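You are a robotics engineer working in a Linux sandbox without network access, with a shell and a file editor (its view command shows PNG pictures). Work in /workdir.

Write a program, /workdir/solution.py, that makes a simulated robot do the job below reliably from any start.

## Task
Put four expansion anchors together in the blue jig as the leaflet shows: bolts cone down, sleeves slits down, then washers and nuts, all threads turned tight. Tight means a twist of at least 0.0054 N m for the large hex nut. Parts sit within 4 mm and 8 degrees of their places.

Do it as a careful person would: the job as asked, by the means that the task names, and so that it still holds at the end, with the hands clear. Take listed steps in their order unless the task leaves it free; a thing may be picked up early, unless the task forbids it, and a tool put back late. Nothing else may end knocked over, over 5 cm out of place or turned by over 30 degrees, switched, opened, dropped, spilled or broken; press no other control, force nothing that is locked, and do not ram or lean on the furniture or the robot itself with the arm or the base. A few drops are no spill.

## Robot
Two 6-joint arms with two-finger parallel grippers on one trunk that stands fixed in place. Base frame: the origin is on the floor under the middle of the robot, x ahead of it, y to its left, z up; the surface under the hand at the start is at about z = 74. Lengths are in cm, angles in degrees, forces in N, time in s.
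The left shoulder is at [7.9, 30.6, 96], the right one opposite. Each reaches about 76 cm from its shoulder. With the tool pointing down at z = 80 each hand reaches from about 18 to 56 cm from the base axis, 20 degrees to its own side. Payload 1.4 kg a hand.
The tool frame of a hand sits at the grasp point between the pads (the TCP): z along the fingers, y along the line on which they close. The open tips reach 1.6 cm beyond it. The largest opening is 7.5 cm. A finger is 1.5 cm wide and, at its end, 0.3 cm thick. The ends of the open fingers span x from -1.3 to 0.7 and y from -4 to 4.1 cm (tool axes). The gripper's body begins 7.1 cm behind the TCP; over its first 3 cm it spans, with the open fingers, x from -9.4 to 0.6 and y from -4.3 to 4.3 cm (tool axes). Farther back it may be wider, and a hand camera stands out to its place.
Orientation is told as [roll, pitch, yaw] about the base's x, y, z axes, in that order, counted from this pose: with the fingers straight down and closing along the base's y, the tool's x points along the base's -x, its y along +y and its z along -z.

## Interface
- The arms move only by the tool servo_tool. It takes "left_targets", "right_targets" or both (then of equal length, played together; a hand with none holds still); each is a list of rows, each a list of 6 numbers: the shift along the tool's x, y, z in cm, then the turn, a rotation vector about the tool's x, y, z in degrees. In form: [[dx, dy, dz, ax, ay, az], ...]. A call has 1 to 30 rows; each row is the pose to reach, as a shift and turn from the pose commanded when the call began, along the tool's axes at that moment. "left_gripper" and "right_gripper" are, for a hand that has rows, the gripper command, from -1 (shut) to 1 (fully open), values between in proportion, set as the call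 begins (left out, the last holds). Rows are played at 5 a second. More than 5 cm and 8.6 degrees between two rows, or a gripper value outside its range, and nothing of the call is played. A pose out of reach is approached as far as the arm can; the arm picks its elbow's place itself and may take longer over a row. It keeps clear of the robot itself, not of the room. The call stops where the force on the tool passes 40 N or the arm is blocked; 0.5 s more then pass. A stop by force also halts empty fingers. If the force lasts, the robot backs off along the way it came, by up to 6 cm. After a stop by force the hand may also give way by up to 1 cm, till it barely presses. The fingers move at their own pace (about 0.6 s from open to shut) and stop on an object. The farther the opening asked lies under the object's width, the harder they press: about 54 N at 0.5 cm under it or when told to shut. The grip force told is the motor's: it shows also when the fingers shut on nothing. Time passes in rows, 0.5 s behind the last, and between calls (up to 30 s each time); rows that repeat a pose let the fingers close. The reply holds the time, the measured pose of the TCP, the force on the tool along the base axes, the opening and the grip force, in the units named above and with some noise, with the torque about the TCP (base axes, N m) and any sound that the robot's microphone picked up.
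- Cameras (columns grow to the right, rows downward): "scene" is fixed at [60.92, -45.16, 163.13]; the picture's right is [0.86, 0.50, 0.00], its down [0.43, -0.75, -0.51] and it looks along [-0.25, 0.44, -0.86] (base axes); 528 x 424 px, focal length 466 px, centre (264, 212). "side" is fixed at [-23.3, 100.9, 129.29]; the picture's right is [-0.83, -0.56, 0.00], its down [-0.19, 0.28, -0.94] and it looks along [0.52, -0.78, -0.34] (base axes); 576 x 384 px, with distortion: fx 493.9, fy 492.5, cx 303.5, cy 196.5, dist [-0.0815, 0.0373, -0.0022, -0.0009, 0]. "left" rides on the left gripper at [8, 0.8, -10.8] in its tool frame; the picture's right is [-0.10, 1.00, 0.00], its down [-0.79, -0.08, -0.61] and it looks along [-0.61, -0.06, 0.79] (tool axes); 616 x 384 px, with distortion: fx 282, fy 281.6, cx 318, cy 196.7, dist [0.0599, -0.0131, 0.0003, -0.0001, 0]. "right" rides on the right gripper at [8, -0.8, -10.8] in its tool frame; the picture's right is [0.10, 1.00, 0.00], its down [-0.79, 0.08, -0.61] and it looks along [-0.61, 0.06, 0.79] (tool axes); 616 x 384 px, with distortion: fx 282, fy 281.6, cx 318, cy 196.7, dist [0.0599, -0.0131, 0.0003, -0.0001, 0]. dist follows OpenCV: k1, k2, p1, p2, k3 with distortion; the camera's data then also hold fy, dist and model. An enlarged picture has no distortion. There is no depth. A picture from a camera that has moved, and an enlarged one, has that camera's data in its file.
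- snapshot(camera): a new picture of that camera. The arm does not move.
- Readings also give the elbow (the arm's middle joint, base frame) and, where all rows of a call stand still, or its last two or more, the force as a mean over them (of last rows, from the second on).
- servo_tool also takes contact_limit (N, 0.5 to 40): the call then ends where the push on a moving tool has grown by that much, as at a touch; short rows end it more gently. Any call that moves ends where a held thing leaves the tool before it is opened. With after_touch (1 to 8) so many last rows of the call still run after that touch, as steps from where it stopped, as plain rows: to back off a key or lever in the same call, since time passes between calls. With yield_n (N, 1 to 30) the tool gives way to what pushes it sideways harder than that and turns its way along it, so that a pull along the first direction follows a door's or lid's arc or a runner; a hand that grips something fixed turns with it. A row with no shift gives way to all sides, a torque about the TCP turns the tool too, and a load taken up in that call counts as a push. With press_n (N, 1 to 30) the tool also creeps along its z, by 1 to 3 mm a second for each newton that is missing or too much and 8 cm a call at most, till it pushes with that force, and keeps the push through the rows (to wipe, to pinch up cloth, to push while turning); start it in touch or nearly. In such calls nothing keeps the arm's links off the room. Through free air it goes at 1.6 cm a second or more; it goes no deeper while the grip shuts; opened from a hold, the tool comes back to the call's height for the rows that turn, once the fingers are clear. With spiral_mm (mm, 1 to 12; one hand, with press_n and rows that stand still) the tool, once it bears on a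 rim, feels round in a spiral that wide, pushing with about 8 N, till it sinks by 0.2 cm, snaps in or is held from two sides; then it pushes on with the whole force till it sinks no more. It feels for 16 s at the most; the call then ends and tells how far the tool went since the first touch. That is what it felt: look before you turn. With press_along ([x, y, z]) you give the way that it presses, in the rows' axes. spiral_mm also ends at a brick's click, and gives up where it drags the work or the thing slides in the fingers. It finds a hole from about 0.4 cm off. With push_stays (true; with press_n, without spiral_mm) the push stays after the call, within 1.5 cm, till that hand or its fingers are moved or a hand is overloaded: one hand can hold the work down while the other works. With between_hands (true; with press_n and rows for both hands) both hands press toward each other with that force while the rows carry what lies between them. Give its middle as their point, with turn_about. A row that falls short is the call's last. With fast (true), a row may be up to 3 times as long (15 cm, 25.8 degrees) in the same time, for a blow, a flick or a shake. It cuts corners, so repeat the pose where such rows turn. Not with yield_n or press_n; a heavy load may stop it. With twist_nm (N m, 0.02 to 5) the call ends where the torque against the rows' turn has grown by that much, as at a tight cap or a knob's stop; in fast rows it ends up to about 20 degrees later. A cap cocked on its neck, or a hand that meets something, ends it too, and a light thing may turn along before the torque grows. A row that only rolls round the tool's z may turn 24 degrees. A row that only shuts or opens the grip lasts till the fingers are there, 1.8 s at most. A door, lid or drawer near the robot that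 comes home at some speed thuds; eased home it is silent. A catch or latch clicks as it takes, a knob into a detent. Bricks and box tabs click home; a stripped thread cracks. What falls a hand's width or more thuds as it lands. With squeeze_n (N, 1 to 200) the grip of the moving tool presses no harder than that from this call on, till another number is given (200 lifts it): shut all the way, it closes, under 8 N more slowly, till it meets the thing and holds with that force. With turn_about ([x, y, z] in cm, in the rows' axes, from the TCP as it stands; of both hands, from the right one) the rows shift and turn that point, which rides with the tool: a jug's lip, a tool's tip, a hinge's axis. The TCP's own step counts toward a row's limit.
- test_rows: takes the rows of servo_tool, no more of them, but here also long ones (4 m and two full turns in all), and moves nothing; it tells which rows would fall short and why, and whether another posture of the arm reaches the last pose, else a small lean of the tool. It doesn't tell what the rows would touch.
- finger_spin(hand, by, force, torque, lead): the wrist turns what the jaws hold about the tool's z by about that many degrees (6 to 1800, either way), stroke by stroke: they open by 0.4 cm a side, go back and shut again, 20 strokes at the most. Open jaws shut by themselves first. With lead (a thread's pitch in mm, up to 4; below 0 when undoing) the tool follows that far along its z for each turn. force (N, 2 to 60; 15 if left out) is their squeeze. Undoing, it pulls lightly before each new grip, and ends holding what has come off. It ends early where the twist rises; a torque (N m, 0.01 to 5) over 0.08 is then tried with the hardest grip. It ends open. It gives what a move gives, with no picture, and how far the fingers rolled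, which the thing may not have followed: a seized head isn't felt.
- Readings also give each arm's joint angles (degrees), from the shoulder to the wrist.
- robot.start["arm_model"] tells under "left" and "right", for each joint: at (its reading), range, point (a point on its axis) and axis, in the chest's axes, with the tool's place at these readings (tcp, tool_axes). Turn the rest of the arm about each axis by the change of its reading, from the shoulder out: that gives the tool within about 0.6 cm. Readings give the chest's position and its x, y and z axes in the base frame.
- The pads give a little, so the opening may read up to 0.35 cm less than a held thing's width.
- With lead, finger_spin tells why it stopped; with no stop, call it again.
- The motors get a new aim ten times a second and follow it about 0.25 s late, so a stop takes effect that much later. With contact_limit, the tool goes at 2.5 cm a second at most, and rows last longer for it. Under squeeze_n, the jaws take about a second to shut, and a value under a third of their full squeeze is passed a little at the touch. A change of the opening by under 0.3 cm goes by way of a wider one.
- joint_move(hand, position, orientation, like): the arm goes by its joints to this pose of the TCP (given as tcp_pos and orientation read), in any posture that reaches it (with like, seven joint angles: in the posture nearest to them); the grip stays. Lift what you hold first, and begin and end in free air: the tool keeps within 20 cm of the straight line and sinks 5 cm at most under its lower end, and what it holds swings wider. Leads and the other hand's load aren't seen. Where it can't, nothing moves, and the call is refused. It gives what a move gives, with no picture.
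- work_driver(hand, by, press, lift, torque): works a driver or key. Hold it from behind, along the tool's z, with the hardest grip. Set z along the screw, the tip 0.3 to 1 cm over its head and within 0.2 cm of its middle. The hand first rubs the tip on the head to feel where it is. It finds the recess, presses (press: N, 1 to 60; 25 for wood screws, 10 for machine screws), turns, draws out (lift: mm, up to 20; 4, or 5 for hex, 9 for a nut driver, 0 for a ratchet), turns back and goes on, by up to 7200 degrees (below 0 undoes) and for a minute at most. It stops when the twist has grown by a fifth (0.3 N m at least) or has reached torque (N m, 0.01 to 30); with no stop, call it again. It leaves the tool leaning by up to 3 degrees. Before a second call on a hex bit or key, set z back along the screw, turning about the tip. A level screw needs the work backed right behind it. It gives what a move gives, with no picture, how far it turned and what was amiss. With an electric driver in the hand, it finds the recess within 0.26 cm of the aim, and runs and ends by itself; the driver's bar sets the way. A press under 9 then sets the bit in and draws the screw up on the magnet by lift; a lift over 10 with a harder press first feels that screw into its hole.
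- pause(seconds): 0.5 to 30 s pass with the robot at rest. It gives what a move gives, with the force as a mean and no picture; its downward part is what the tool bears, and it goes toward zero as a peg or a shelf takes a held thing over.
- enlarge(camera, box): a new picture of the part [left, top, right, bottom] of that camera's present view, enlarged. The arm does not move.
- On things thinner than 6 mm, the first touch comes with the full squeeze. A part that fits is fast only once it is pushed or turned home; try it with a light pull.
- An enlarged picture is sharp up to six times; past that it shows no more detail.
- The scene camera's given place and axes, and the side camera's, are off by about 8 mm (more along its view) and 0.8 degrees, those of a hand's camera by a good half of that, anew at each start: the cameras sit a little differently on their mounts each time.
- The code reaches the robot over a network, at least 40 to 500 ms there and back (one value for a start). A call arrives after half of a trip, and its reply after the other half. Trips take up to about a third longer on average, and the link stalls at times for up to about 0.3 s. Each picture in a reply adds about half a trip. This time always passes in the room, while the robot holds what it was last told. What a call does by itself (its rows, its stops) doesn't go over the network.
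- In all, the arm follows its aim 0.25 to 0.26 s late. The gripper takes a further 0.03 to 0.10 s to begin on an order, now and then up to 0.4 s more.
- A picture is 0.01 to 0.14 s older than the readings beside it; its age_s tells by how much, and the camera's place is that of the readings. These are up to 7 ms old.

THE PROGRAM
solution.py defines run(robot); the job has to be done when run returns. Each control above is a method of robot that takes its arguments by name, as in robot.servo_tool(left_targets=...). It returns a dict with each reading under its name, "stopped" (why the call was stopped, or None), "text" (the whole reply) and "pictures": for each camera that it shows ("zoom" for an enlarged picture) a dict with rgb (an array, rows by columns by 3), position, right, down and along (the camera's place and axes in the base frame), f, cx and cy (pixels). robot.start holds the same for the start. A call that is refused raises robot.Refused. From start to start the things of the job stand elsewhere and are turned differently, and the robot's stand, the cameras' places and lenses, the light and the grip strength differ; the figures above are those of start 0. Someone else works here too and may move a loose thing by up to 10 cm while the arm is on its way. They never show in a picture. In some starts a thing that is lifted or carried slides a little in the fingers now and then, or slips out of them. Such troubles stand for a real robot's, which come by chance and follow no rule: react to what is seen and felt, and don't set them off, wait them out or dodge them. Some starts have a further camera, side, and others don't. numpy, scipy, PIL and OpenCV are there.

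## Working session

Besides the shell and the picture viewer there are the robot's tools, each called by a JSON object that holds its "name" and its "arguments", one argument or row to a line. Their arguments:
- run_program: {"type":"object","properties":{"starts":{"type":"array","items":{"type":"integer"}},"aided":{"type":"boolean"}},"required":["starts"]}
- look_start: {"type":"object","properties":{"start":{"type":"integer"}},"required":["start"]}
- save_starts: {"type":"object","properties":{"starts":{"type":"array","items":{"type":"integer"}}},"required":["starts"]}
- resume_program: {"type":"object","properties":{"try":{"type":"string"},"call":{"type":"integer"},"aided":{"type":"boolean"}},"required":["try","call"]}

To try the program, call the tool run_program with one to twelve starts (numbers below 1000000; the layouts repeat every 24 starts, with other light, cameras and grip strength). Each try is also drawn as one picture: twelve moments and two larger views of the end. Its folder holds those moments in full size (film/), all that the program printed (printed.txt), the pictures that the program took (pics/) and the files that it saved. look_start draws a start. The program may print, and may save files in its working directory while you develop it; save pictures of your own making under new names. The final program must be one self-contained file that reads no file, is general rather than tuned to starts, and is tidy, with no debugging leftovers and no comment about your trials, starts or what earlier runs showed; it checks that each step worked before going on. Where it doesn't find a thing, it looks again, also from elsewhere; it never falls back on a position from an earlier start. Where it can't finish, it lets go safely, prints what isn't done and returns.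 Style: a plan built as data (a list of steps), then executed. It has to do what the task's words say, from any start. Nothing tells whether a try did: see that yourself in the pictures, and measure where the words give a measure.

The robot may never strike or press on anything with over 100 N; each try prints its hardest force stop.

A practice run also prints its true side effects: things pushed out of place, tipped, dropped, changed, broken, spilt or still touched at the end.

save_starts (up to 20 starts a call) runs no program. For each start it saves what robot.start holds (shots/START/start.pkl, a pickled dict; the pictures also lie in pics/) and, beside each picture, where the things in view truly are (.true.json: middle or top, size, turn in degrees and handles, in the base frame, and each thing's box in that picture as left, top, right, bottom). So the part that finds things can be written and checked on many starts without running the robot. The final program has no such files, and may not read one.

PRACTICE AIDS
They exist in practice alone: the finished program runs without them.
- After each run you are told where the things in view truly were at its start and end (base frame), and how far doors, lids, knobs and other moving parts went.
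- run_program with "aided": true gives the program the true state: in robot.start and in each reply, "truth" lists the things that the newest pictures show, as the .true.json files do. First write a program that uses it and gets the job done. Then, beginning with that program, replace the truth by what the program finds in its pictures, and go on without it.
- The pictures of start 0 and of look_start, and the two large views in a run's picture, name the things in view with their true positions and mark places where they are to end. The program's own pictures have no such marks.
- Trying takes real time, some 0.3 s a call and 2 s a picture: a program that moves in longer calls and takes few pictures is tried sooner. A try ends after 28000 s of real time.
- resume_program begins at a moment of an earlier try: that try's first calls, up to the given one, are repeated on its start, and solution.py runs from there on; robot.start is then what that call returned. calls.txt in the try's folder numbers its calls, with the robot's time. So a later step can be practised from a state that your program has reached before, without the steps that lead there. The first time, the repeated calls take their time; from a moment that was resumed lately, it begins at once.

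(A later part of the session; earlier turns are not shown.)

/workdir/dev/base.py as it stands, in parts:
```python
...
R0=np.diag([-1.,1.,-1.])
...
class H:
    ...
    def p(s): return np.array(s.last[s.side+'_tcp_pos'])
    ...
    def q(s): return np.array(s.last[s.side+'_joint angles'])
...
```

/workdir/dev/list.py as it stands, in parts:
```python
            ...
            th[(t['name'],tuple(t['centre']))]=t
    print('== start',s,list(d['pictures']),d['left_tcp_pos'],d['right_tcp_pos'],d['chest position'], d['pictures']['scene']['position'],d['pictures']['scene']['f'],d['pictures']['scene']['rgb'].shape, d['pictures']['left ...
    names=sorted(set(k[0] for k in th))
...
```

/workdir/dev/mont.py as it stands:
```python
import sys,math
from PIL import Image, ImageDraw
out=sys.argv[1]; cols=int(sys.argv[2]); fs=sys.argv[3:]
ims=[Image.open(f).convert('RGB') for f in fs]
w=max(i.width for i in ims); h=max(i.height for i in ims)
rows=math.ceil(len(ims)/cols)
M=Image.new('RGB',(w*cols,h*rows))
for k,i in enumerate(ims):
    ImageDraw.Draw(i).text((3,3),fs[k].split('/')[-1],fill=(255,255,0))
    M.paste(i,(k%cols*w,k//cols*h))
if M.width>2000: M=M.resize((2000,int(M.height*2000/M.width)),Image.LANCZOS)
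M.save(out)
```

View /workdir/dev/m.png

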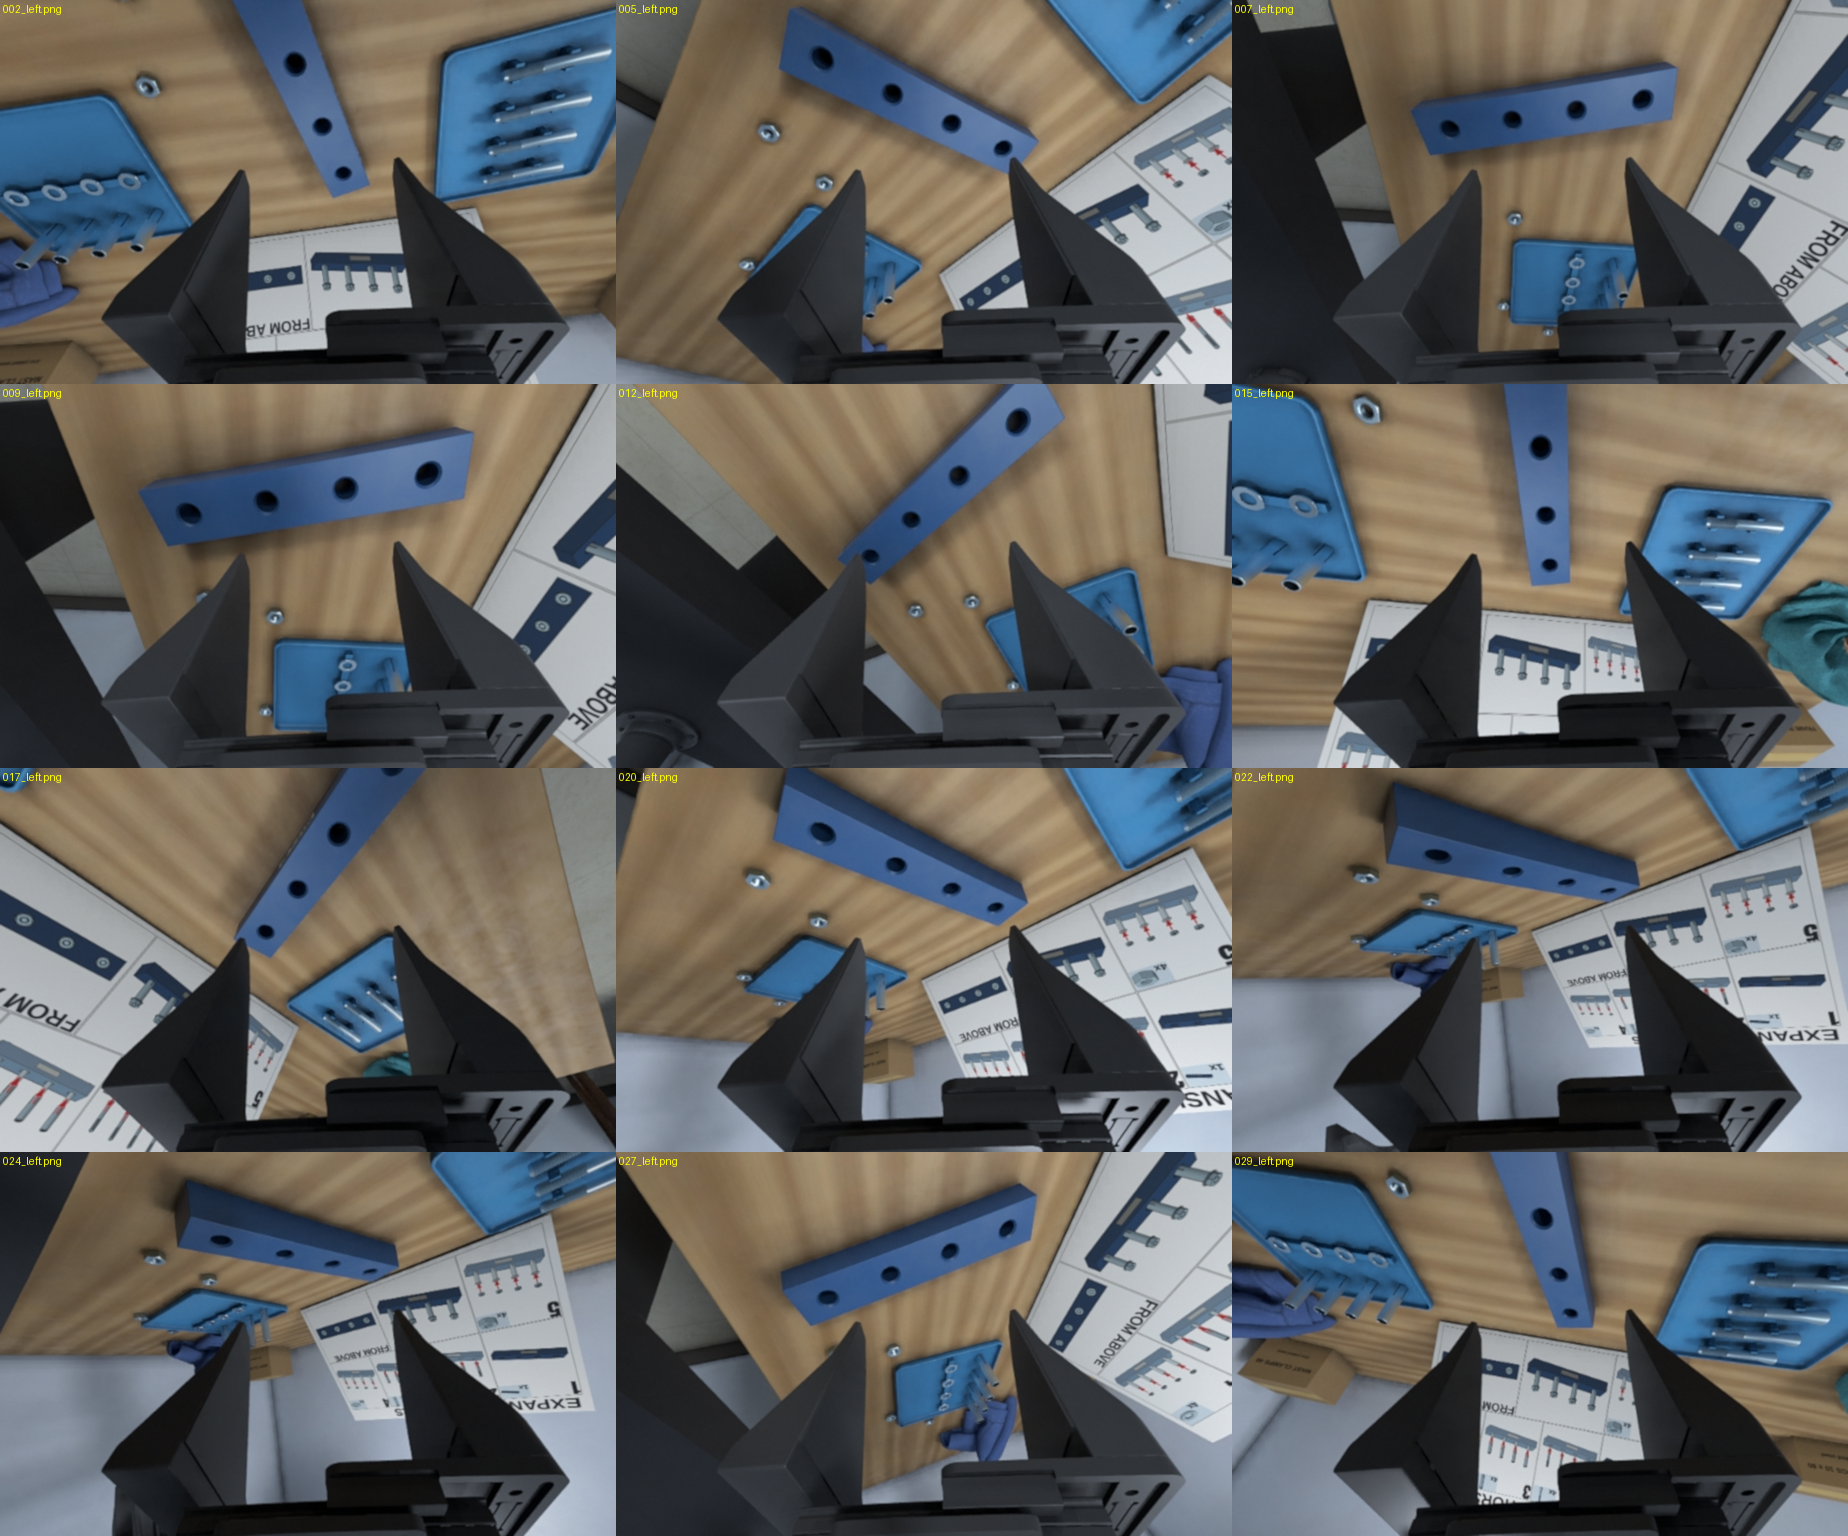

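```bash
cd /workdir; P=runs/005_start0/pics; ls $P/*zoom.png; python3 dev/mont.py dev/m.png 3 $P/*_zoom.png
```

```text
runs/005_start0/pics/037_zoom.png
runs/005_start0/pics/039_zoom.png
runs/005_start0/pics/042_zoom.png
runs/005_start0/pics/046_zoom.png
runs/005_start0/pics/068_zoom.png
runs/005_start0/pics/072_zoom.png
runs/005_start0/pics/075_zoom.png
runs/005_start0/pics/078_zoom.png
runs/005_start0/pics/080_zoom.png
runs/005_start0/pics/082_zoom.png
```

View /workdir/dev/m.png

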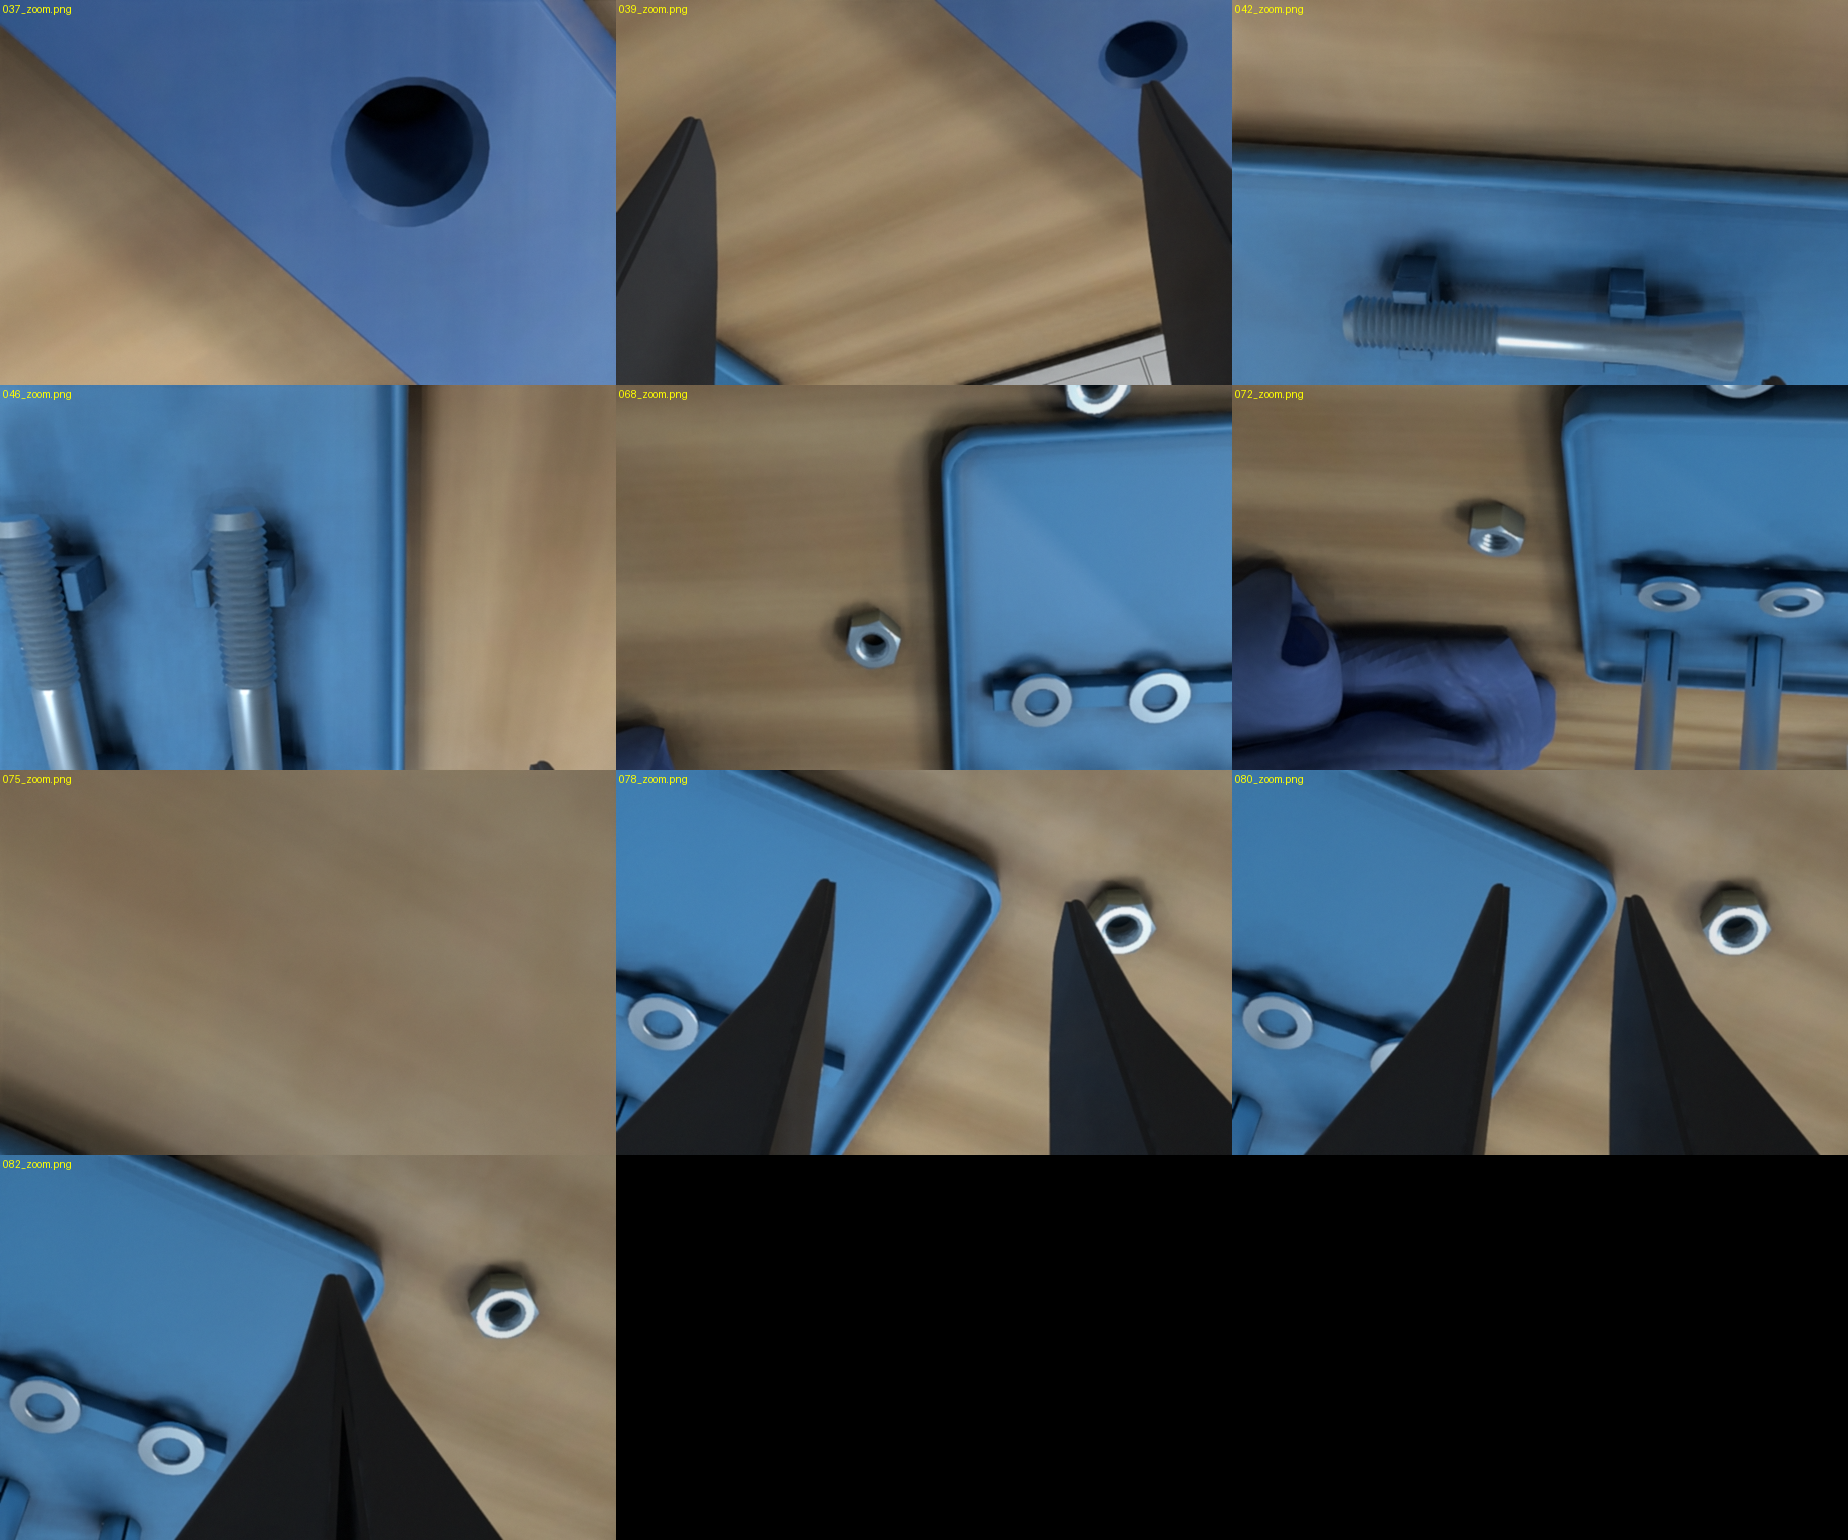

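```bash
cd /workdir; cat > dev/v0.py <<'E'
import numpy as np, cv2, pickle, json
from scipy.spatial.transform import Rotation as Rot
from scipy.optimize import least_squares
from scipy import ndimage as ndi
np.set_printoptions(suppress=True,precision=2,linewidth=170)
def rv(v): return Rot.from_rotvec(np.asarray(v,float),degrees=True).as_matrix()
def vr(R): return Rot.from_matrix(R).as_rotvec(degrees=True)
class Cam:
    def __init__(s,p):
        s.rgb=np.asarray(p['rgb']); s.p=np.array(p['position'],float)
        s.R=Rot.from_matrix(np.array([p['right'],p['down'],p['along']],float).T).as_matrix()
        s.f=np.array([p['f'],p.get('fy',p['f'])]); s.c=np.array([p['cx'],p['cy']])-0.5
        s.k=np.array(p.get('dist',np.zeros(5)),float)
        s.img=cv2.GaussianBlur(s.rgb.astype(np.float32),(0,0),0.7)
    def pc(s,X):
        x=X[...,:2]/X[...,2:]; r2=(x**2).sum(-1,keepdims=True); k1,k2,p1,p2,k3=s.k
        a,b=x[...,:1],x[...,1:]
        d=x*(1+r2*(k1+r2*(k2+r2*k3)))+np.concatenate([2*p1*a*b+p2*(r2+2*a*a),p1*(r2+2*b*b)+2*p2*a*b],-1)
        return d*s.f+s.c
    def proj(s,X): return s.pc((np.asarray(X)-s.p)@s.R)
    def rayc(s,u):
        u=np.asarray(u,float); x=(u-s.c)/s.f
        for _ in range(6):
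            X=np.concatenate([x,np.ones_like(x[...,:1])],-1); x=x+(u-s.pc(X))/s.f
        return np.concatenate([x,np.ones_like(x[...,:1])],-1)
    def onz(s,u,z):
        d=s.rayc(u)@s.R.T; return s.p+d*((z-s.p[2])/d[...,2:])
    def samp(s,u):
        sh=u.shape[:-1]; m=u.reshape(sh[0],-1,2).astype(np.float32)
        return np.stack([ndi.map_coordinates(s.img[...,c],[m[...,1],m[...,0]],order=1,mode='nearest') for c in range(3)],-1).reshape(*sh,3)
def load(path):
    from PIL import Image
    d=json.load(open(path[:-4]+'.json')); d['rgb']=np.array(Image.open(path).convert('RGB')); return d
def edges(cam,u,n,rad):
    t=np.arange(-rad,rad+.01,0.5)
    P=cam.samp(u[:,None]+n[:,None]*t[None,:,None])
    g=np.linalg.norm(P[:,2:]-P[:,:-2],axis=-1); t=t[1:-1]
    i=np.argmax(g*(1-0.5*(t/rad)**2),1); i=np.clip(i,1,len(t)-2); k=np.arange(len(u))
    a,b,c=g[k,i-1],g[k,i],g[k,i+1]
    off=np.clip(0.5*(a-c)/np.minimum(a-2*b+c,-1e-6),-1,1)
    return t[i]+0.5*off,b
def seg(a,b,n):
    t=(np.arange(n)+.5)[:,None]/n; a=np.array(a,float);b=np.array(b,float)
    return a+(b-a)*t,np.tile((b-a)/np.linalg.norm(b-a),(n,1))
def circ(c,r,n):
    a=np.arange(n)*2*np.pi/n; z=0*a
    return np.array(c)+r*np.stack([np.cos(a),np.sin(a),z],1),np.stack([-np.sin(a),np.cos(a),z],1)
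E
cat > dev/t1.py <<'E'
from v0 import *
import sys
log=pickle.load(open('../runs/005_start0/log.pkl','rb'))
pics=[e for e in log if 'pic' in e]
# manual geometry from the scene zoom
c=Cam(load('../runs/003_start8/pics/008_zoom.png'))
def jig(eye,G):
    pitch,ro,ri,dz=G
    P=[];T=[]
    def add(x): P.append(x[0]);T.append(x[1])
    for sy in(-1,1):
        add(seg([-13,2.5*sy,0],[13,2.5*sy,0],50)); add(seg([13*sy,-2.5,0],[13*sy,2.5,0],14))
        if eye[1]*sy>3.5: add(seg([-13,2.5*sy,-3.4],[13,2.5*sy,-3.4],30))
        if eye[0]*sy>14: add(seg([13*sy,-2.5,-3.4],[13*sy,2.5,-3.4],8))
        for sx in(-1,1):
            if (eye[0]*sx>13)!=(eye[1]*sy>2.5): add(seg([13*sx,2.5*sy,0],[13*sx,2.5*sy,-3.4],8))
    return np.concatenate(P),np.concatenate(T)
def fit(c,R,t,model,rads=(8,5,3,2,2),mask=None):
    for rad in rads:
        P,T=model(R.T@(c.p-t))
        u=c.proj(P@R.T+t); d=c.proj((P+.01*T)@R.T+t)-u; n=d[:,::-1]*[1,-1]; n/=np.linalg.norm(n,axis=1,keepdims=True)
        h,w=c.rgb.shape[:2]; ok=(u[:,0]>3)&(u[:,1]>3)&(u[:,0]<w-4)&(u[:,1]<h-4)
        if mask is not None: ok&=~mask[np.clip(u[:,1].astype(int),0,h-1),np.clip(u[:,0].astype(int),0,w-1)]
        P,u,n=P[ok],u[ok],n[ok]; o,g=edges(c,u,n,rad); tgt=u+n*o[:,None]; wt=np.minimum(g/12,1)
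        f=lambda x:((c.proj(P@(rv(x[:3])@R).T+t+x[3:])-tgt)*n).sum(1)*wt
        r=least_squares(f,np.zeros(6),loss='cauchy',f_scale=rad/6); R=rv(r.x[:3])@R; t=t+r.x[3:]
    return R,t,np.median(abs(r.fun)),u
if __name__=='__main__':
    R,t,e,u=fit(c,rv([0,0,170]),np.array([42.7,29.9,77.4]),lambda e:jig(e,[6.5,1.05,.85,.2]),rads=(40,25,12,6,3,2))
    print(vr(R),t,e)
    # rectify top face
    s=60; X,Y=np.meshgrid(np.arange(-14*s,14*s)/s,np.arange(-3*s,3*s)/s)
    im=c.samp(c.proj(np.stack([X,Y,0*X],-1)@R.T+t)).astype(np.uint8).copy()
    for x in (-9.75,-3.25,3.25,9.75): cv2.circle(im,(int((x+14)*s),3*s),int(1.05*s),(255,255,0),1)
    cv2.imwrite('m.png',im[...,::-1])
E
cd dev; python3 t1.py
```

```text
[ -3.95   3.12 171.93] [43.83 29.51 77.7 ] 0.2522577898678267
```

View /workdir/dev/m.png

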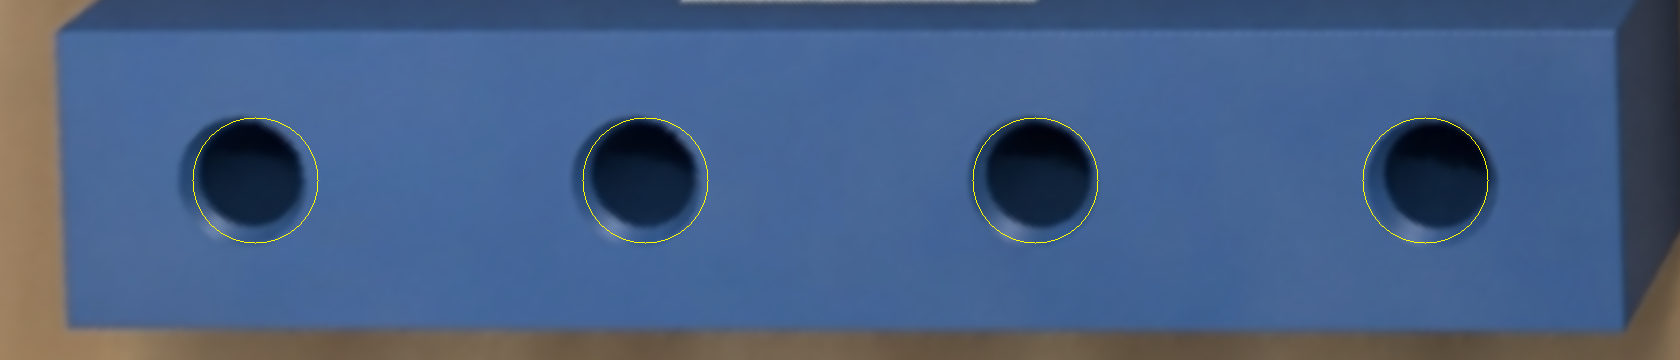

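```bash
cd /workdir/dev; cat > t2.py <<'E'
from t1 import *
import itertools
HX=np.array([-9.9,-3.3,3.3,9.9])
def jig2(eye):
    P,T=jig(eye,[0,0,0,0]); P=[P];T=[T]
    for x in HX:
        p,t=circ([x,0,-.2],.88,24); v=eye-p; out=p-[x,0,-.2]
        ok=(v[:,2]+ (v*out).sum(1)/.88*-1>0.1*v[:,2])
        P.append(p[ok]);T.append(t[ok])
    return np.concatenate(P),np.concatenate(T)
def holes(c):
    im=c.img; r,g,b=im[...,0],im[...,1],im[...,2]
    m=((b>1.35*r)&(b>1.25*g)&(b>25)).astype(np.uint8)
    cl=cv2.morphologyEx(b,cv2.MORPH_CLOSE,cv2.getStructuringElement(cv2.MORPH_ELLIPSE,(35,35)))
    d=(b<0.55*cl)
    lab,n=ndi.label(d); out=[]
    for i,sl in enumerate(ndi.find_objects(lab)):
        k=lab==i+1
        if not 20<k.sum()<900: continue
        ring=ndi.binary_dilation(k,iterations=6)&~ndi.binary_dilation(k,iterations=2)
        if m[ring].mean()>0.8: out.append(np.array(ndi.center_of_mass(k))[::-1])
    return np.array(out)
def solve(e,Rj,tj):
    c=Cam(e['pic']); hs=holes(c)
    if len(hs)<2: return None
    W=np.stack([HX,0*HX,0*HX-.1],1)@Rj.T+tj; u=c.proj(W)
    D=np.linalg.norm(u[:,None]-hs[None],axis=2); pairs=[(i,D[i].argmin()) for i in range(4) if D[i].min()<32 and D[:,D[i].argmin()].argmin()==i]
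    if len(pairs)<2: return None
    I,J=np.array(pairs).T
    p0=c.p.copy(); R0=c.R.copy()
    def f(x):
        c.R=rv(x[:3])@R0; c.p=p0+x[3:]; return np.r_[(c.proj(W[I])-hs[J]).ravel(),x[:3]/4,x[3:]/1]
    r=least_squares(f,np.zeros(6)); f(r.x)
    mask=ndi.binary_dilation(ndi.binary_opening((c.img.max(2)<75)&(c.img[...,2]<1.3*c.img[...,0]+4),iterations=2),iterations=5)
    R,t,err,u=fit(c,Rj,tj,jig2,rads=(6,4,3,2,2),mask=mask)
    # camera true pose
    Rc=Rj@R.T@c.R; pc=Rj@R.T@(c.p-t)+tj
    im=c.rgb.copy()
    for x in u: cv2.circle(im,(int(x[0]+.5),int(x[1]+.5)),0,(255,255,0),-1)
    return dict(side=e['side'],q=np.array(e['r'][e['side']+'_joint angles']),R0=R0,p0=p0,Rc=Rc,pc=pc,err=err,n=len(I),im=im)
if __name__=='__main__':
    Rj=rv([0,0,14]); tj=np.array([38.5,7.4,77.4]); res=[]
    for e in pics:
        if 'dist' not in e['pic']: continue
        s=solve(e,Rj,tj)
        if s is None: continue
        res.append(s)
        print(s['side'][0],s['q'][[0,1,3,4,5,6]],'rot',vr(s['Rc']@s['R0'].T),'dp',s['pc']-s['p0'],'res %.2f'%s['err'],s['n'])
    pickle.dump(res,open('cal0.pkl','wb'))
E
python3 t2.py
```

```text
l [32.7 32.5 69.9 77.5 89.7 32.8] rot [ 3.75 -1.56 -3.27] dp [ 0.06 -0.33 -0.26] res 0.20 3
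l [35.  33.6 68.8 77.8 90.  -4.8] rot [ 3.64 -1.22 -3.2 ] dp [ 0.6  -0.43  0.32] res 0.20 4
l [ 36.6  32.3  70.8  77.3  89.9 -38.9] rot [ 3.86 -1.5  -3.11] dp [ 0.57 -0.94  0.75] res 0.14 4
l [ 38.3  37.1  75.1  67.8  89.9 -37.9] rot [ 3.71 -1.43 -3.16] dp [ 0.66 -0.77  0.7 ] res 0.20 4
l [ 37.9  29.9  74.8  75.6  89.9 -71.8] rot [ 4.37 -1.38 -3.35] dp [ 0.48 -1.67  0.92] res 0.14 4
l [32.4 31.6 71.9 77.  90.  52. ] rot [ 3.28 -1.22 -3.54] dp [-0.15 -0.07 -0.26] res 0.16 3
l [31.8 28.  77.3 75.2 90.  91.7] rot [ 3.71 -0.89 -3.23] dp [-0.4  -0.51 -0.39] res 0.16 4
l [ 34.6  -4.9 123.6  36.5  89.7  -0.1] rot [ 3.83 -2.17 -1.58] dp [ 0.26 -0.04  0.07] res 0.13 4
l [ 35.1 -29.1 158.2   6.   90.1   0.1] rot [ 3.75 -1.95 -0.24] dp [0.51 0.04 0.01] res 0.14 4
l [ 35.  -43.9 159.3  19.5  90.1   0. ] rot [ 3.87 -1.98 -0.17] dp [0.46 0.08 0.12] res 0.23 4
l [ 37.1  -5.5 123.1  37.2  90.7 -43.1] rot [ 4.17 -1.88 -1.55] dp [ 0.33 -0.46  0.87] res 0.16 4
l [ 32.9  -5.1 122.8  37.4  89.2  43. ] rot [ 4.24 -1.45 -2.14] dp [ 0.11  0.08 -0.1 ] res 0.09 3
l [33.1 43.6 51.5 87.7 86.7 12. ] rot [ 5.02 -1.59 -3.17] dp [ 0.3  -1.24 -0.07] res 0.26 4
l [37.1  8.5 92.4 67.6 90.4 15.8] rot [ 3.91 -1.52 -2.67] dp [ 0.45 -0.08  0.26] res 0.16 4
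l [39.  30.  97.4 40.9 90.8 17.7] rot [ -5.3  -12.75  -0.22] dp [-1.92  1.69 -3.63] res 0.32 2
r [41.1 39.4 52.6 87.7 90.1 13.4] rot [ 1.72 -0.42  2.2 ] dp [-0.05 -1.75 -1.05] res 0.17 4
r [ 43.9  37.3  57.1  85.8  90.1 -43.7] rot [-0.76 -0.33  2.5 ] dp [ 0.78  0.09 -0.05] res 0.26 3
r [39.7 36.9 57.7 85.5 90.1 51.5] rot [-4.92 -0.03  3.05] dp [-0.88  1.5   0.91] res 0.19 3
r [ 45.6  -1.4 114.5  42.4  95.4  11.8] rot [-1.21 -0.8   2.28] dp [ 0.24 -0.88 -0.34] res 0.14 4
r [ 52.1 -24.5 149.4  11.7 103.4  13.9] rot [-2.7  -0.81  2.54] dp [ 0.67 -1.12  0.25] res 0.12 3
r [ 44.4  -6.7 116.8  45.1  94.9  55.1] rot [-1.53 -0.88  2.7 ] dp [-0.97 -1.01 -0.27] res 0.20 4
r [ 48.6  -5.1 115.4  45.6  96.7 -30.5] rot [-1.64 -1.13  2.2 ] dp [ 0.46 -0.15  0.2 ] res 0.21 4
r [ 25.8  16.3 110.9  52.6  90.1   8.2] rot [-0.04  0.08  2.92] dp [ 0.38 -0.97 -0.1 ] res 0.09 2
```

```bash
cd /workdir/dev; cat > t3.py <<'E'
from t2 import *
res=pickle.load(open('cal0.pkl','rb'))
st=pickle.load(open('../shots/0/start.pkl','rb'))
J=[0,1,3,4,5,6]
def chain(m,q):
    R=np.eye(3); t=np.array([0,0,96.]); ax=[];pt=[]
    for j,k in enumerate(J):
        a=np.array(m['axis'][k]);a/=np.linalg.norm(a);p=np.array(m['point'][k]); ax.append(R@a);pt.append(R@p+t)
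        Rk=rv(a*(q[j]-m['at'][k])); t=t+R@(p-Rk@p); R=R@Rk
    return np.array(ax),np.array(pt),R@np.array(m['tool_axes']).T,R@np.array(m['tcp'])+t
for side in('left','right'):
    m=st['arm_model'][side]
    S=[s for s in res if s['side']==side and s['n']>=3 and abs(vr(s['Rc']@s['R0'].T)[0])<(9 if side=='left' else 3)]
    pre=[]
    for s in S:
        ax,pt,R,t=chain(m,s['q'][J])
        com=[(pt[1]+pt[2])/2,(pt[2]+pt[3])/2,pt[4],t+R@[-4.4,0,-10]]; ms=[1.4,1.0,.7,.9]; first=[1,2,3,5]
        tau=np.array([sum(mm*np.cross(c-pt[j],[0,0,-9.81])@ax[j]/100 for c,mm,f in zip(com,ms,first) if f>=j) for j in range(6)])
        pre.append((ax,pt,tau))
        if 0: print(R.T@(s['p0']-t),tau)
    for mode in (0,1,2):
        def f(x):
            out=[]
            for s,(ax,pt,tau) in zip(S,pre):
                d=x[:6]+(x[15:21]*tau if mode else 0); R=np.eye(3);t=np.zeros(3)
                for j in range(6):
                    Rk=rv(ax[j]*d[j]); t=t+R@(pt[j]-Rk@pt[j]); R=R@Rk
                Rc=R@s['R0']@rv(x[6:9]); pc=R@(s['p0']+s['R0']@x[9:12])+t
                if mode==2: Rc=rv(x[21:24])@Rc; pc=rv(x[21:24])@(pc-pt[0])+pt[0]+x[24:27]
                c=np.array([38.5,7.4,77.4]); Rz=rv([0,0,x[14]])
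                Rt=Rz@s['Rc']; pt_=Rz@(s['pc']-c)+c+[x[12],x[13],0]
                e=Rc.T@(c-pc)-Rt.T@(c-pt_)
                out.append(np.r_[vr(Rc@Rt.T)/[.4,.15,.15],Rc@e/.05])
            f.out=np.array(out)*[.4,.15,.15,.5,.5,.5]
            return np.r_[np.ravel(out),x[:6]/3,x[6:9]/.4,x[9:12]/.4,x[12:14]/.03,x[14]/.3,x[15:21]/.5,x[21:24]/1,x[24:27]/.5]
        r=least_squares(f,np.zeros(27),loss='soft_l1'); f(r.x); x=r.x
        print(side,mode,'cost %.1f'%r.cost,'dq',x[:6],'cam',x[6:12],'jig',x[12:15],'k',x[15:21],'base',x[21:]); print('   rms deg,mm',np.sqrt((f.out**2).mean(0)))
    print(f.out)
E
python3 t3.py
```

```text
left 0 cost 88.0 dq [ 1.58  0.21 -0.21  0.66  3.36 -2.37] cam [ 0.02  0.04  0.1  -0.09  0.07 -0.01] jig [-0.48  0.05 -0.74] k [0. 0. 0. 0. 0. 0.] base [0. 0. 0. 0. 0. 0.]
   rms deg,mm [0.73 0.21 0.19 1.12 0.69 1.29]
left 1 cost 83.8 dq [ 1.31  0.03 -4.18  1.28  3.24 -2.53] cam [-0.03  0.08  0.14 -0.13 -0.1   0.18] jig [-0.27  0.05 -0.65] k [ 0.    0.05  0.53  0.17  0.01 -0.  ] base [0. 0. 0. 0. 0. 0.]
   rms deg,mm [0.82 0.21 0.19 1.14 0.69 1.24]
left 2 cost 53.0 dq [ 1.   -1.01 -0.46  0.92  3.15 -2.03] cam [-0.1   0.07  0.13 -0.09 -0.03  0.08] jig [-0.    0.   -0.01] k [ 0.    0.15  0.12  0.71  0.04 -0.  ] base [ 0.08 -0.85 -0.11  0.71 -0.66 -0.02]
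   rms deg,mm [0.48 0.22 0.19 0.86 0.45 1.09]
[[ 0.09  0.39  0.08  1.16 -0.26 -0.26]
 [ 0.08 -0.12 -0.02  0.55  0.74 -0.36]
 [-0.27  0.07 -0.12 -0.07  0.55  0.03]
 [-0.08 -0.05 -0.05  0.03  0.95  0.29]
 [-0.9  -0.08  0.11 -1.43 -0.42 -0.24]
 [ 0.55  0.09  0.31 -0.35 -0.36  1.32]
 [ 0.09 -0.11  0.   -0.68 -0.22  3.01]
 [ 0.31  0.38 -0.05  0.57 -0.41 -1.06]
 [ 0.26  0.05 -0.04  0.46 -0.51 -0.55]
 [ 0.05 -0.03 -0.1  -0.21  0.1   0.58]
 [-0.16 -0.03 -0.12 -0.38  0.21 -0.52]
 [ 0.   -0.17  0.51 -1.23  0.06  1.51]
 [-1.33  0.45 -0.2   1.94 -0.24 -1.03]
 [ 0.04 -0.28  0.15  0.19  0.4   0.33]]
right 0 cost 43.7 dq [ 0.64  0.11  0.74 -0.72  0.74 -2.2 ] cam [ 0.1   0.01  0.07 -0.45 -0.07 -0.29] jig [0.01 0.01 0.04] k [0. 0. 0. 0. 0. 0.] base [0. 0. 0. 0. 0. 0.]
   rms deg,mm [1.07 0.17 0.47 2.16 0.65 1.48]
right 1 cost 42.1 dq [ 0.55 -0.68  1.07 -0.84  0.62 -2.32] cam [ 0.15  0.02  0.06 -0.44 -0.18 -0.11] jig [0.   0.   0.09] k [ 0.    0.05 -0.05  0.5   0.05 -0.  ] base [0. 0. 0. 0. 0. 0.]
   rms deg,mm [1.02 0.16 0.45 2.05 0.71 1.24]
right 2 cost 35.1 dq [ 0.05  1.03  0.02 -0.39 -0.82 -2.33] cam [ 0.3   0.04  0.09 -0.52 -0.2   0.05] jig [ 0.    0.   -0.02] k [-0.    0.03 -0.05  0.51 -0.1  -0.  ] base [-0.32 -1.78  0.   -0.15 -0.3  -0.06]
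   rms deg,mm [0.89 0.21 0.19 1.71 0.78 1.12]
[[-2.11  0.08  0.14 -0.18  1.34 -1.12]
 [ 0.14 -0.2  -0.16  0.06 -0.58  1.09]
 [-0.27  0.03  0.2   0.75  0.62 -0.82]
 [ 0.36 -0.41 -0.28  0.17 -0.28  0.06]
 [ 0.29  0.09 -0.14 -4.12 -0.98  2.11]
 [-0.04  0.17  0.18  0.02  0.2  -0.13]]
```

```bash
cd /workdir/dev; cat > t4.py <<'E'
from v0 import *
s=3.6; X,Y=np.meshgrid(np.arange(85,5,-1/s),np.arange(70,-50,-1/s),indexing='ij')
ims=[]
for st in range(24):
    d=pickle.load(open(f'../shots/{st}/start.pkl','rb')); acc=np.zeros(X.shape+(3,)); done=np.zeros(X.shape,bool)
    for cam in('scene','side'):
        c=Cam(d['pictures'][cam]); u=c.proj(np.stack([X,Y,0*X+74.5],-1)); h,w=c.rgb.shape[:2]
        ok=(u[...,0]>0)&(u[...,1]>0)&(u[...,0]<w-1)&(u[...,1]<h-1)&~done
        im=cv2.remap(c.rgb,u[...,0].astype('f'),u[...,1].astype('f'),cv2.INTER_LINEAR); acc[ok]=im[ok]; done|=ok
    im=acc.astype(np.uint8); P=lambda x,y:(int((70-y)*s),int((85-x)*s))
    for sy in(-30,30): cv2.circle(im,P(6,sy),int(48*s),(255,0,0) if sy<0 else (0,255,0),1)
    for x in (20,30): cv2.line(im,P(x,70),P(x,-50),(255,255,255),1)
    cv2.putText(im,str(st),(3,20),0,.7,(255,255,0),2); ims.append(im)
cv2.imwrite('m.png',np.vstack([np.hstack(ims[i*4:i*4+4]) for i in range(6)])[...,::-1])
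E
python3 t4.py
```

```text
(no output)
```

View /workdir/dev/m.png

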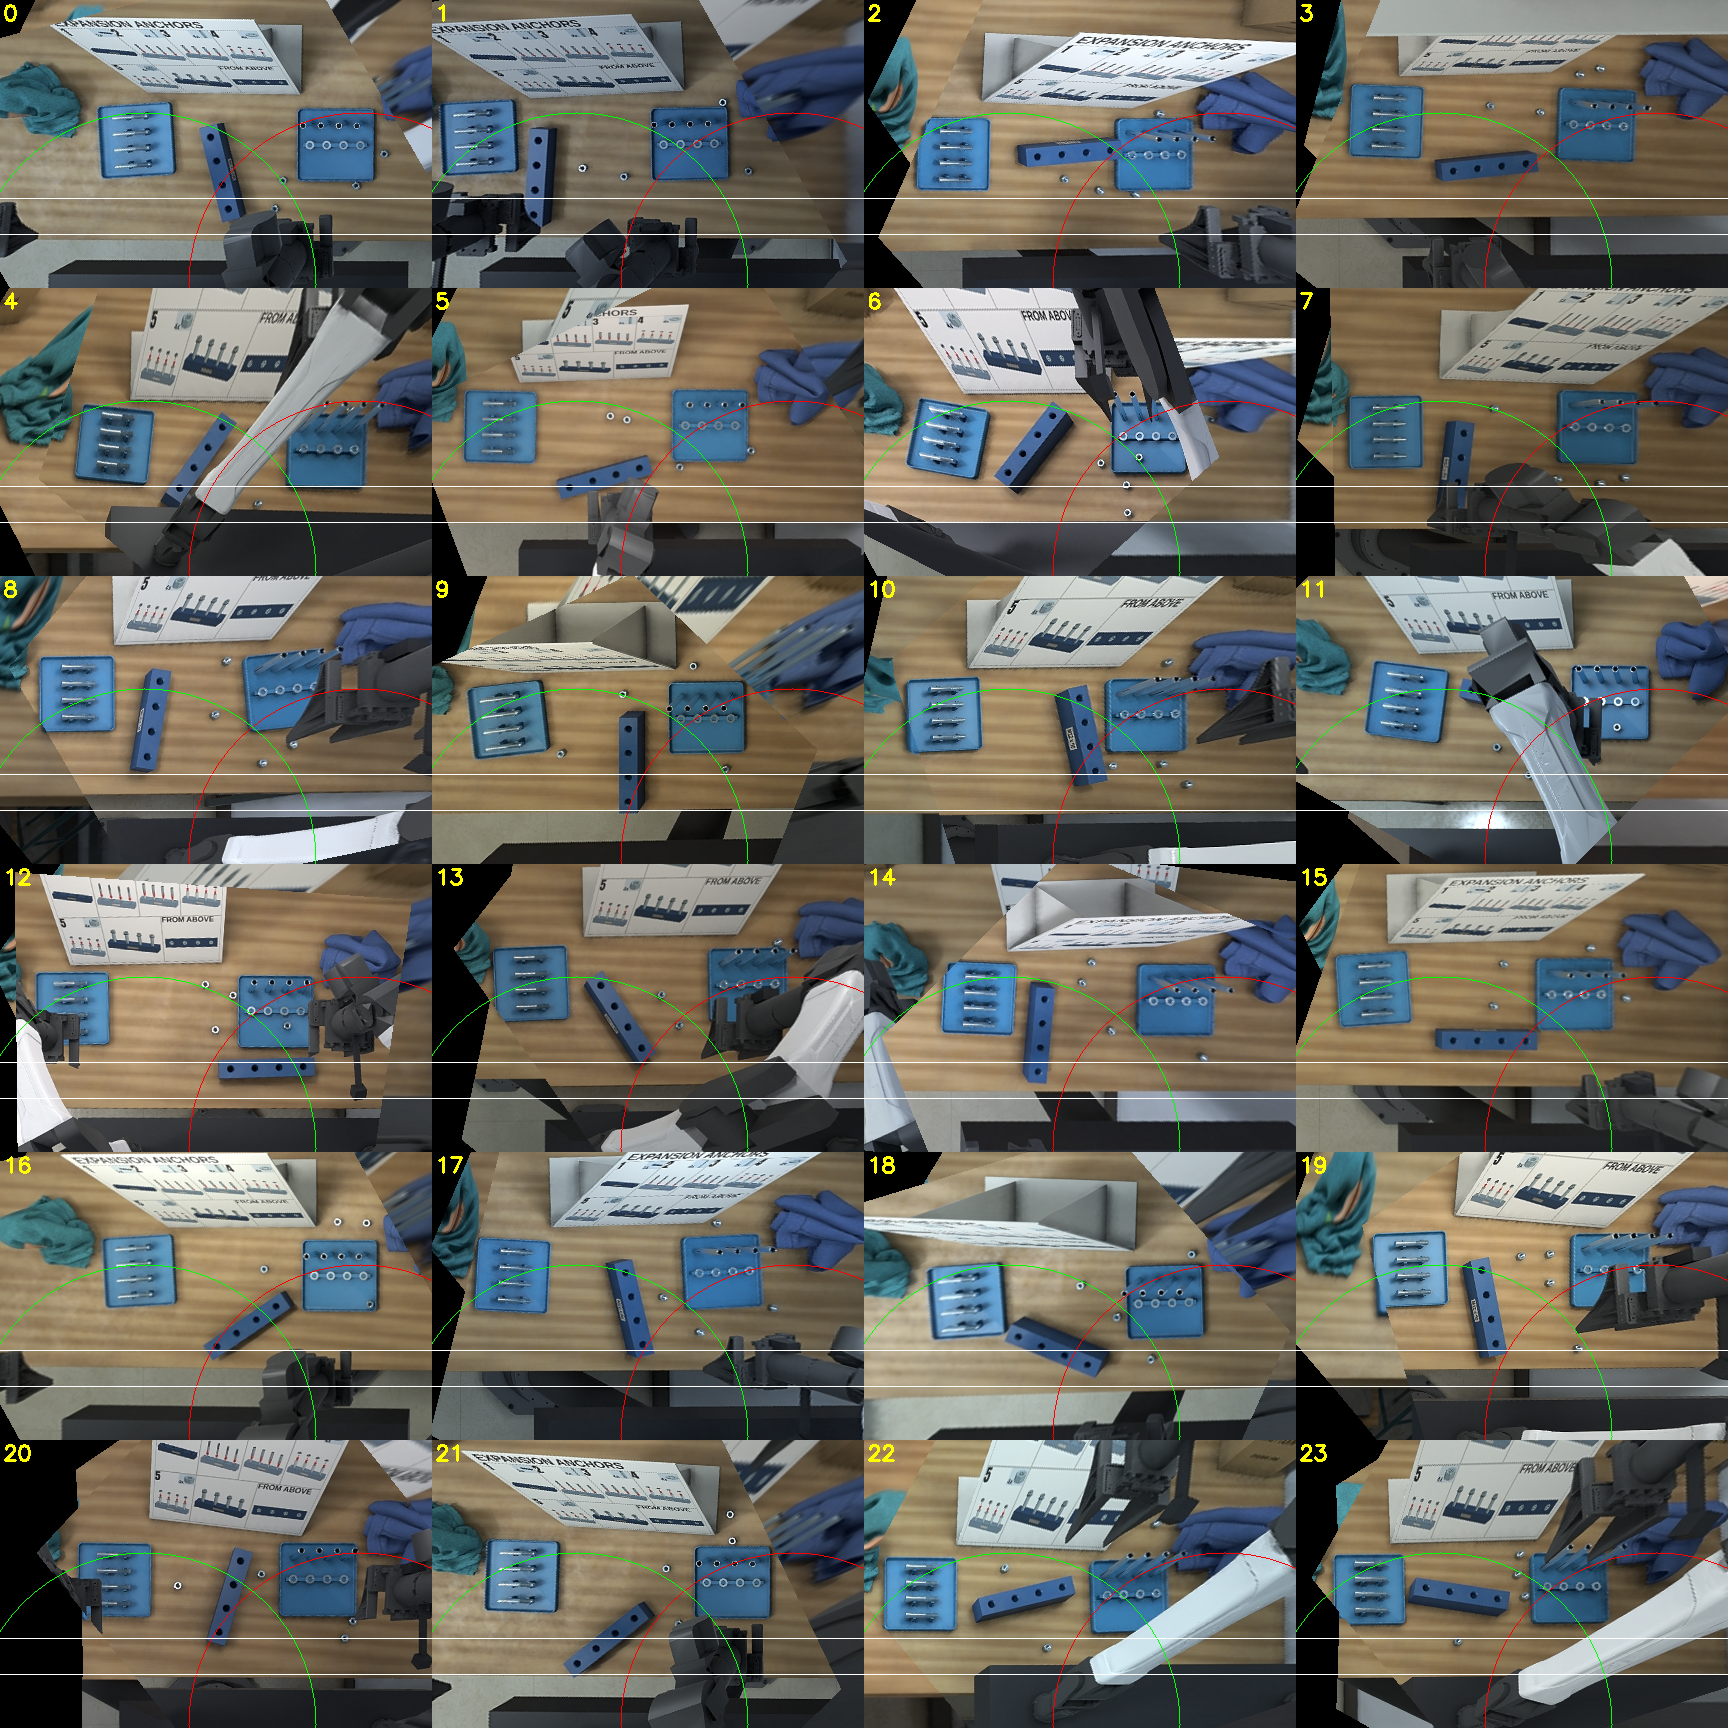

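```bash
cd /workdir/dev; cat > t5.py <<'E'
from v0 import *
R0=np.diag([-1.,1,-1])
ims=[]
for side in('left','right'):
  out=[]
  for st in range(24):
    d=pickle.load(open(f'../shots/{st}/start.pkl','rb')); c=Cam(d['pictures'][side])
    R=Rot.from_euler('xyz',d[side+'_orientation'],degrees=True).as_matrix()@R0; t=np.array(d[side+'_tcp_pos'])
    if st==0: print(side,R.T@(c.p-t),R.T@c.R)
    tips=[]
    for sy in(-1,1):
        u=c.proj(t+R@[0,3.85*sy,1.6]); x0,y0=(u-[30,35]).astype(int)
        im=c.rgb[y0:y0+80,x0:x0+60]; 
        if st<8: 
            b=cv2.resize(im,None,fx=4,fy=4,interpolation=cv2.INTER_CUBIC); cv2.circle(b,tuple(((u-[x0,y0]+.5)*4).astype(int)),3,(255,0,0),-1); ims.append(b)
cv2.imwrite('m.png',np.vstack([np.hstack(ims[i*8:i*8+8]) for i in range(4)])[...,::-1])
E
python3 t5.py
```

```text
left [  7.93   0.81 -10.67] [[-0.1  -0.79 -0.61]
 [ 1.   -0.08 -0.06]
 [ 0.   -0.61  0.79]]
right [  8.03  -0.78 -10.73] [[ 0.1  -0.79 -0.61]
 [ 1.    0.08  0.06]
 [ 0.   -0.61  0.79]]
```

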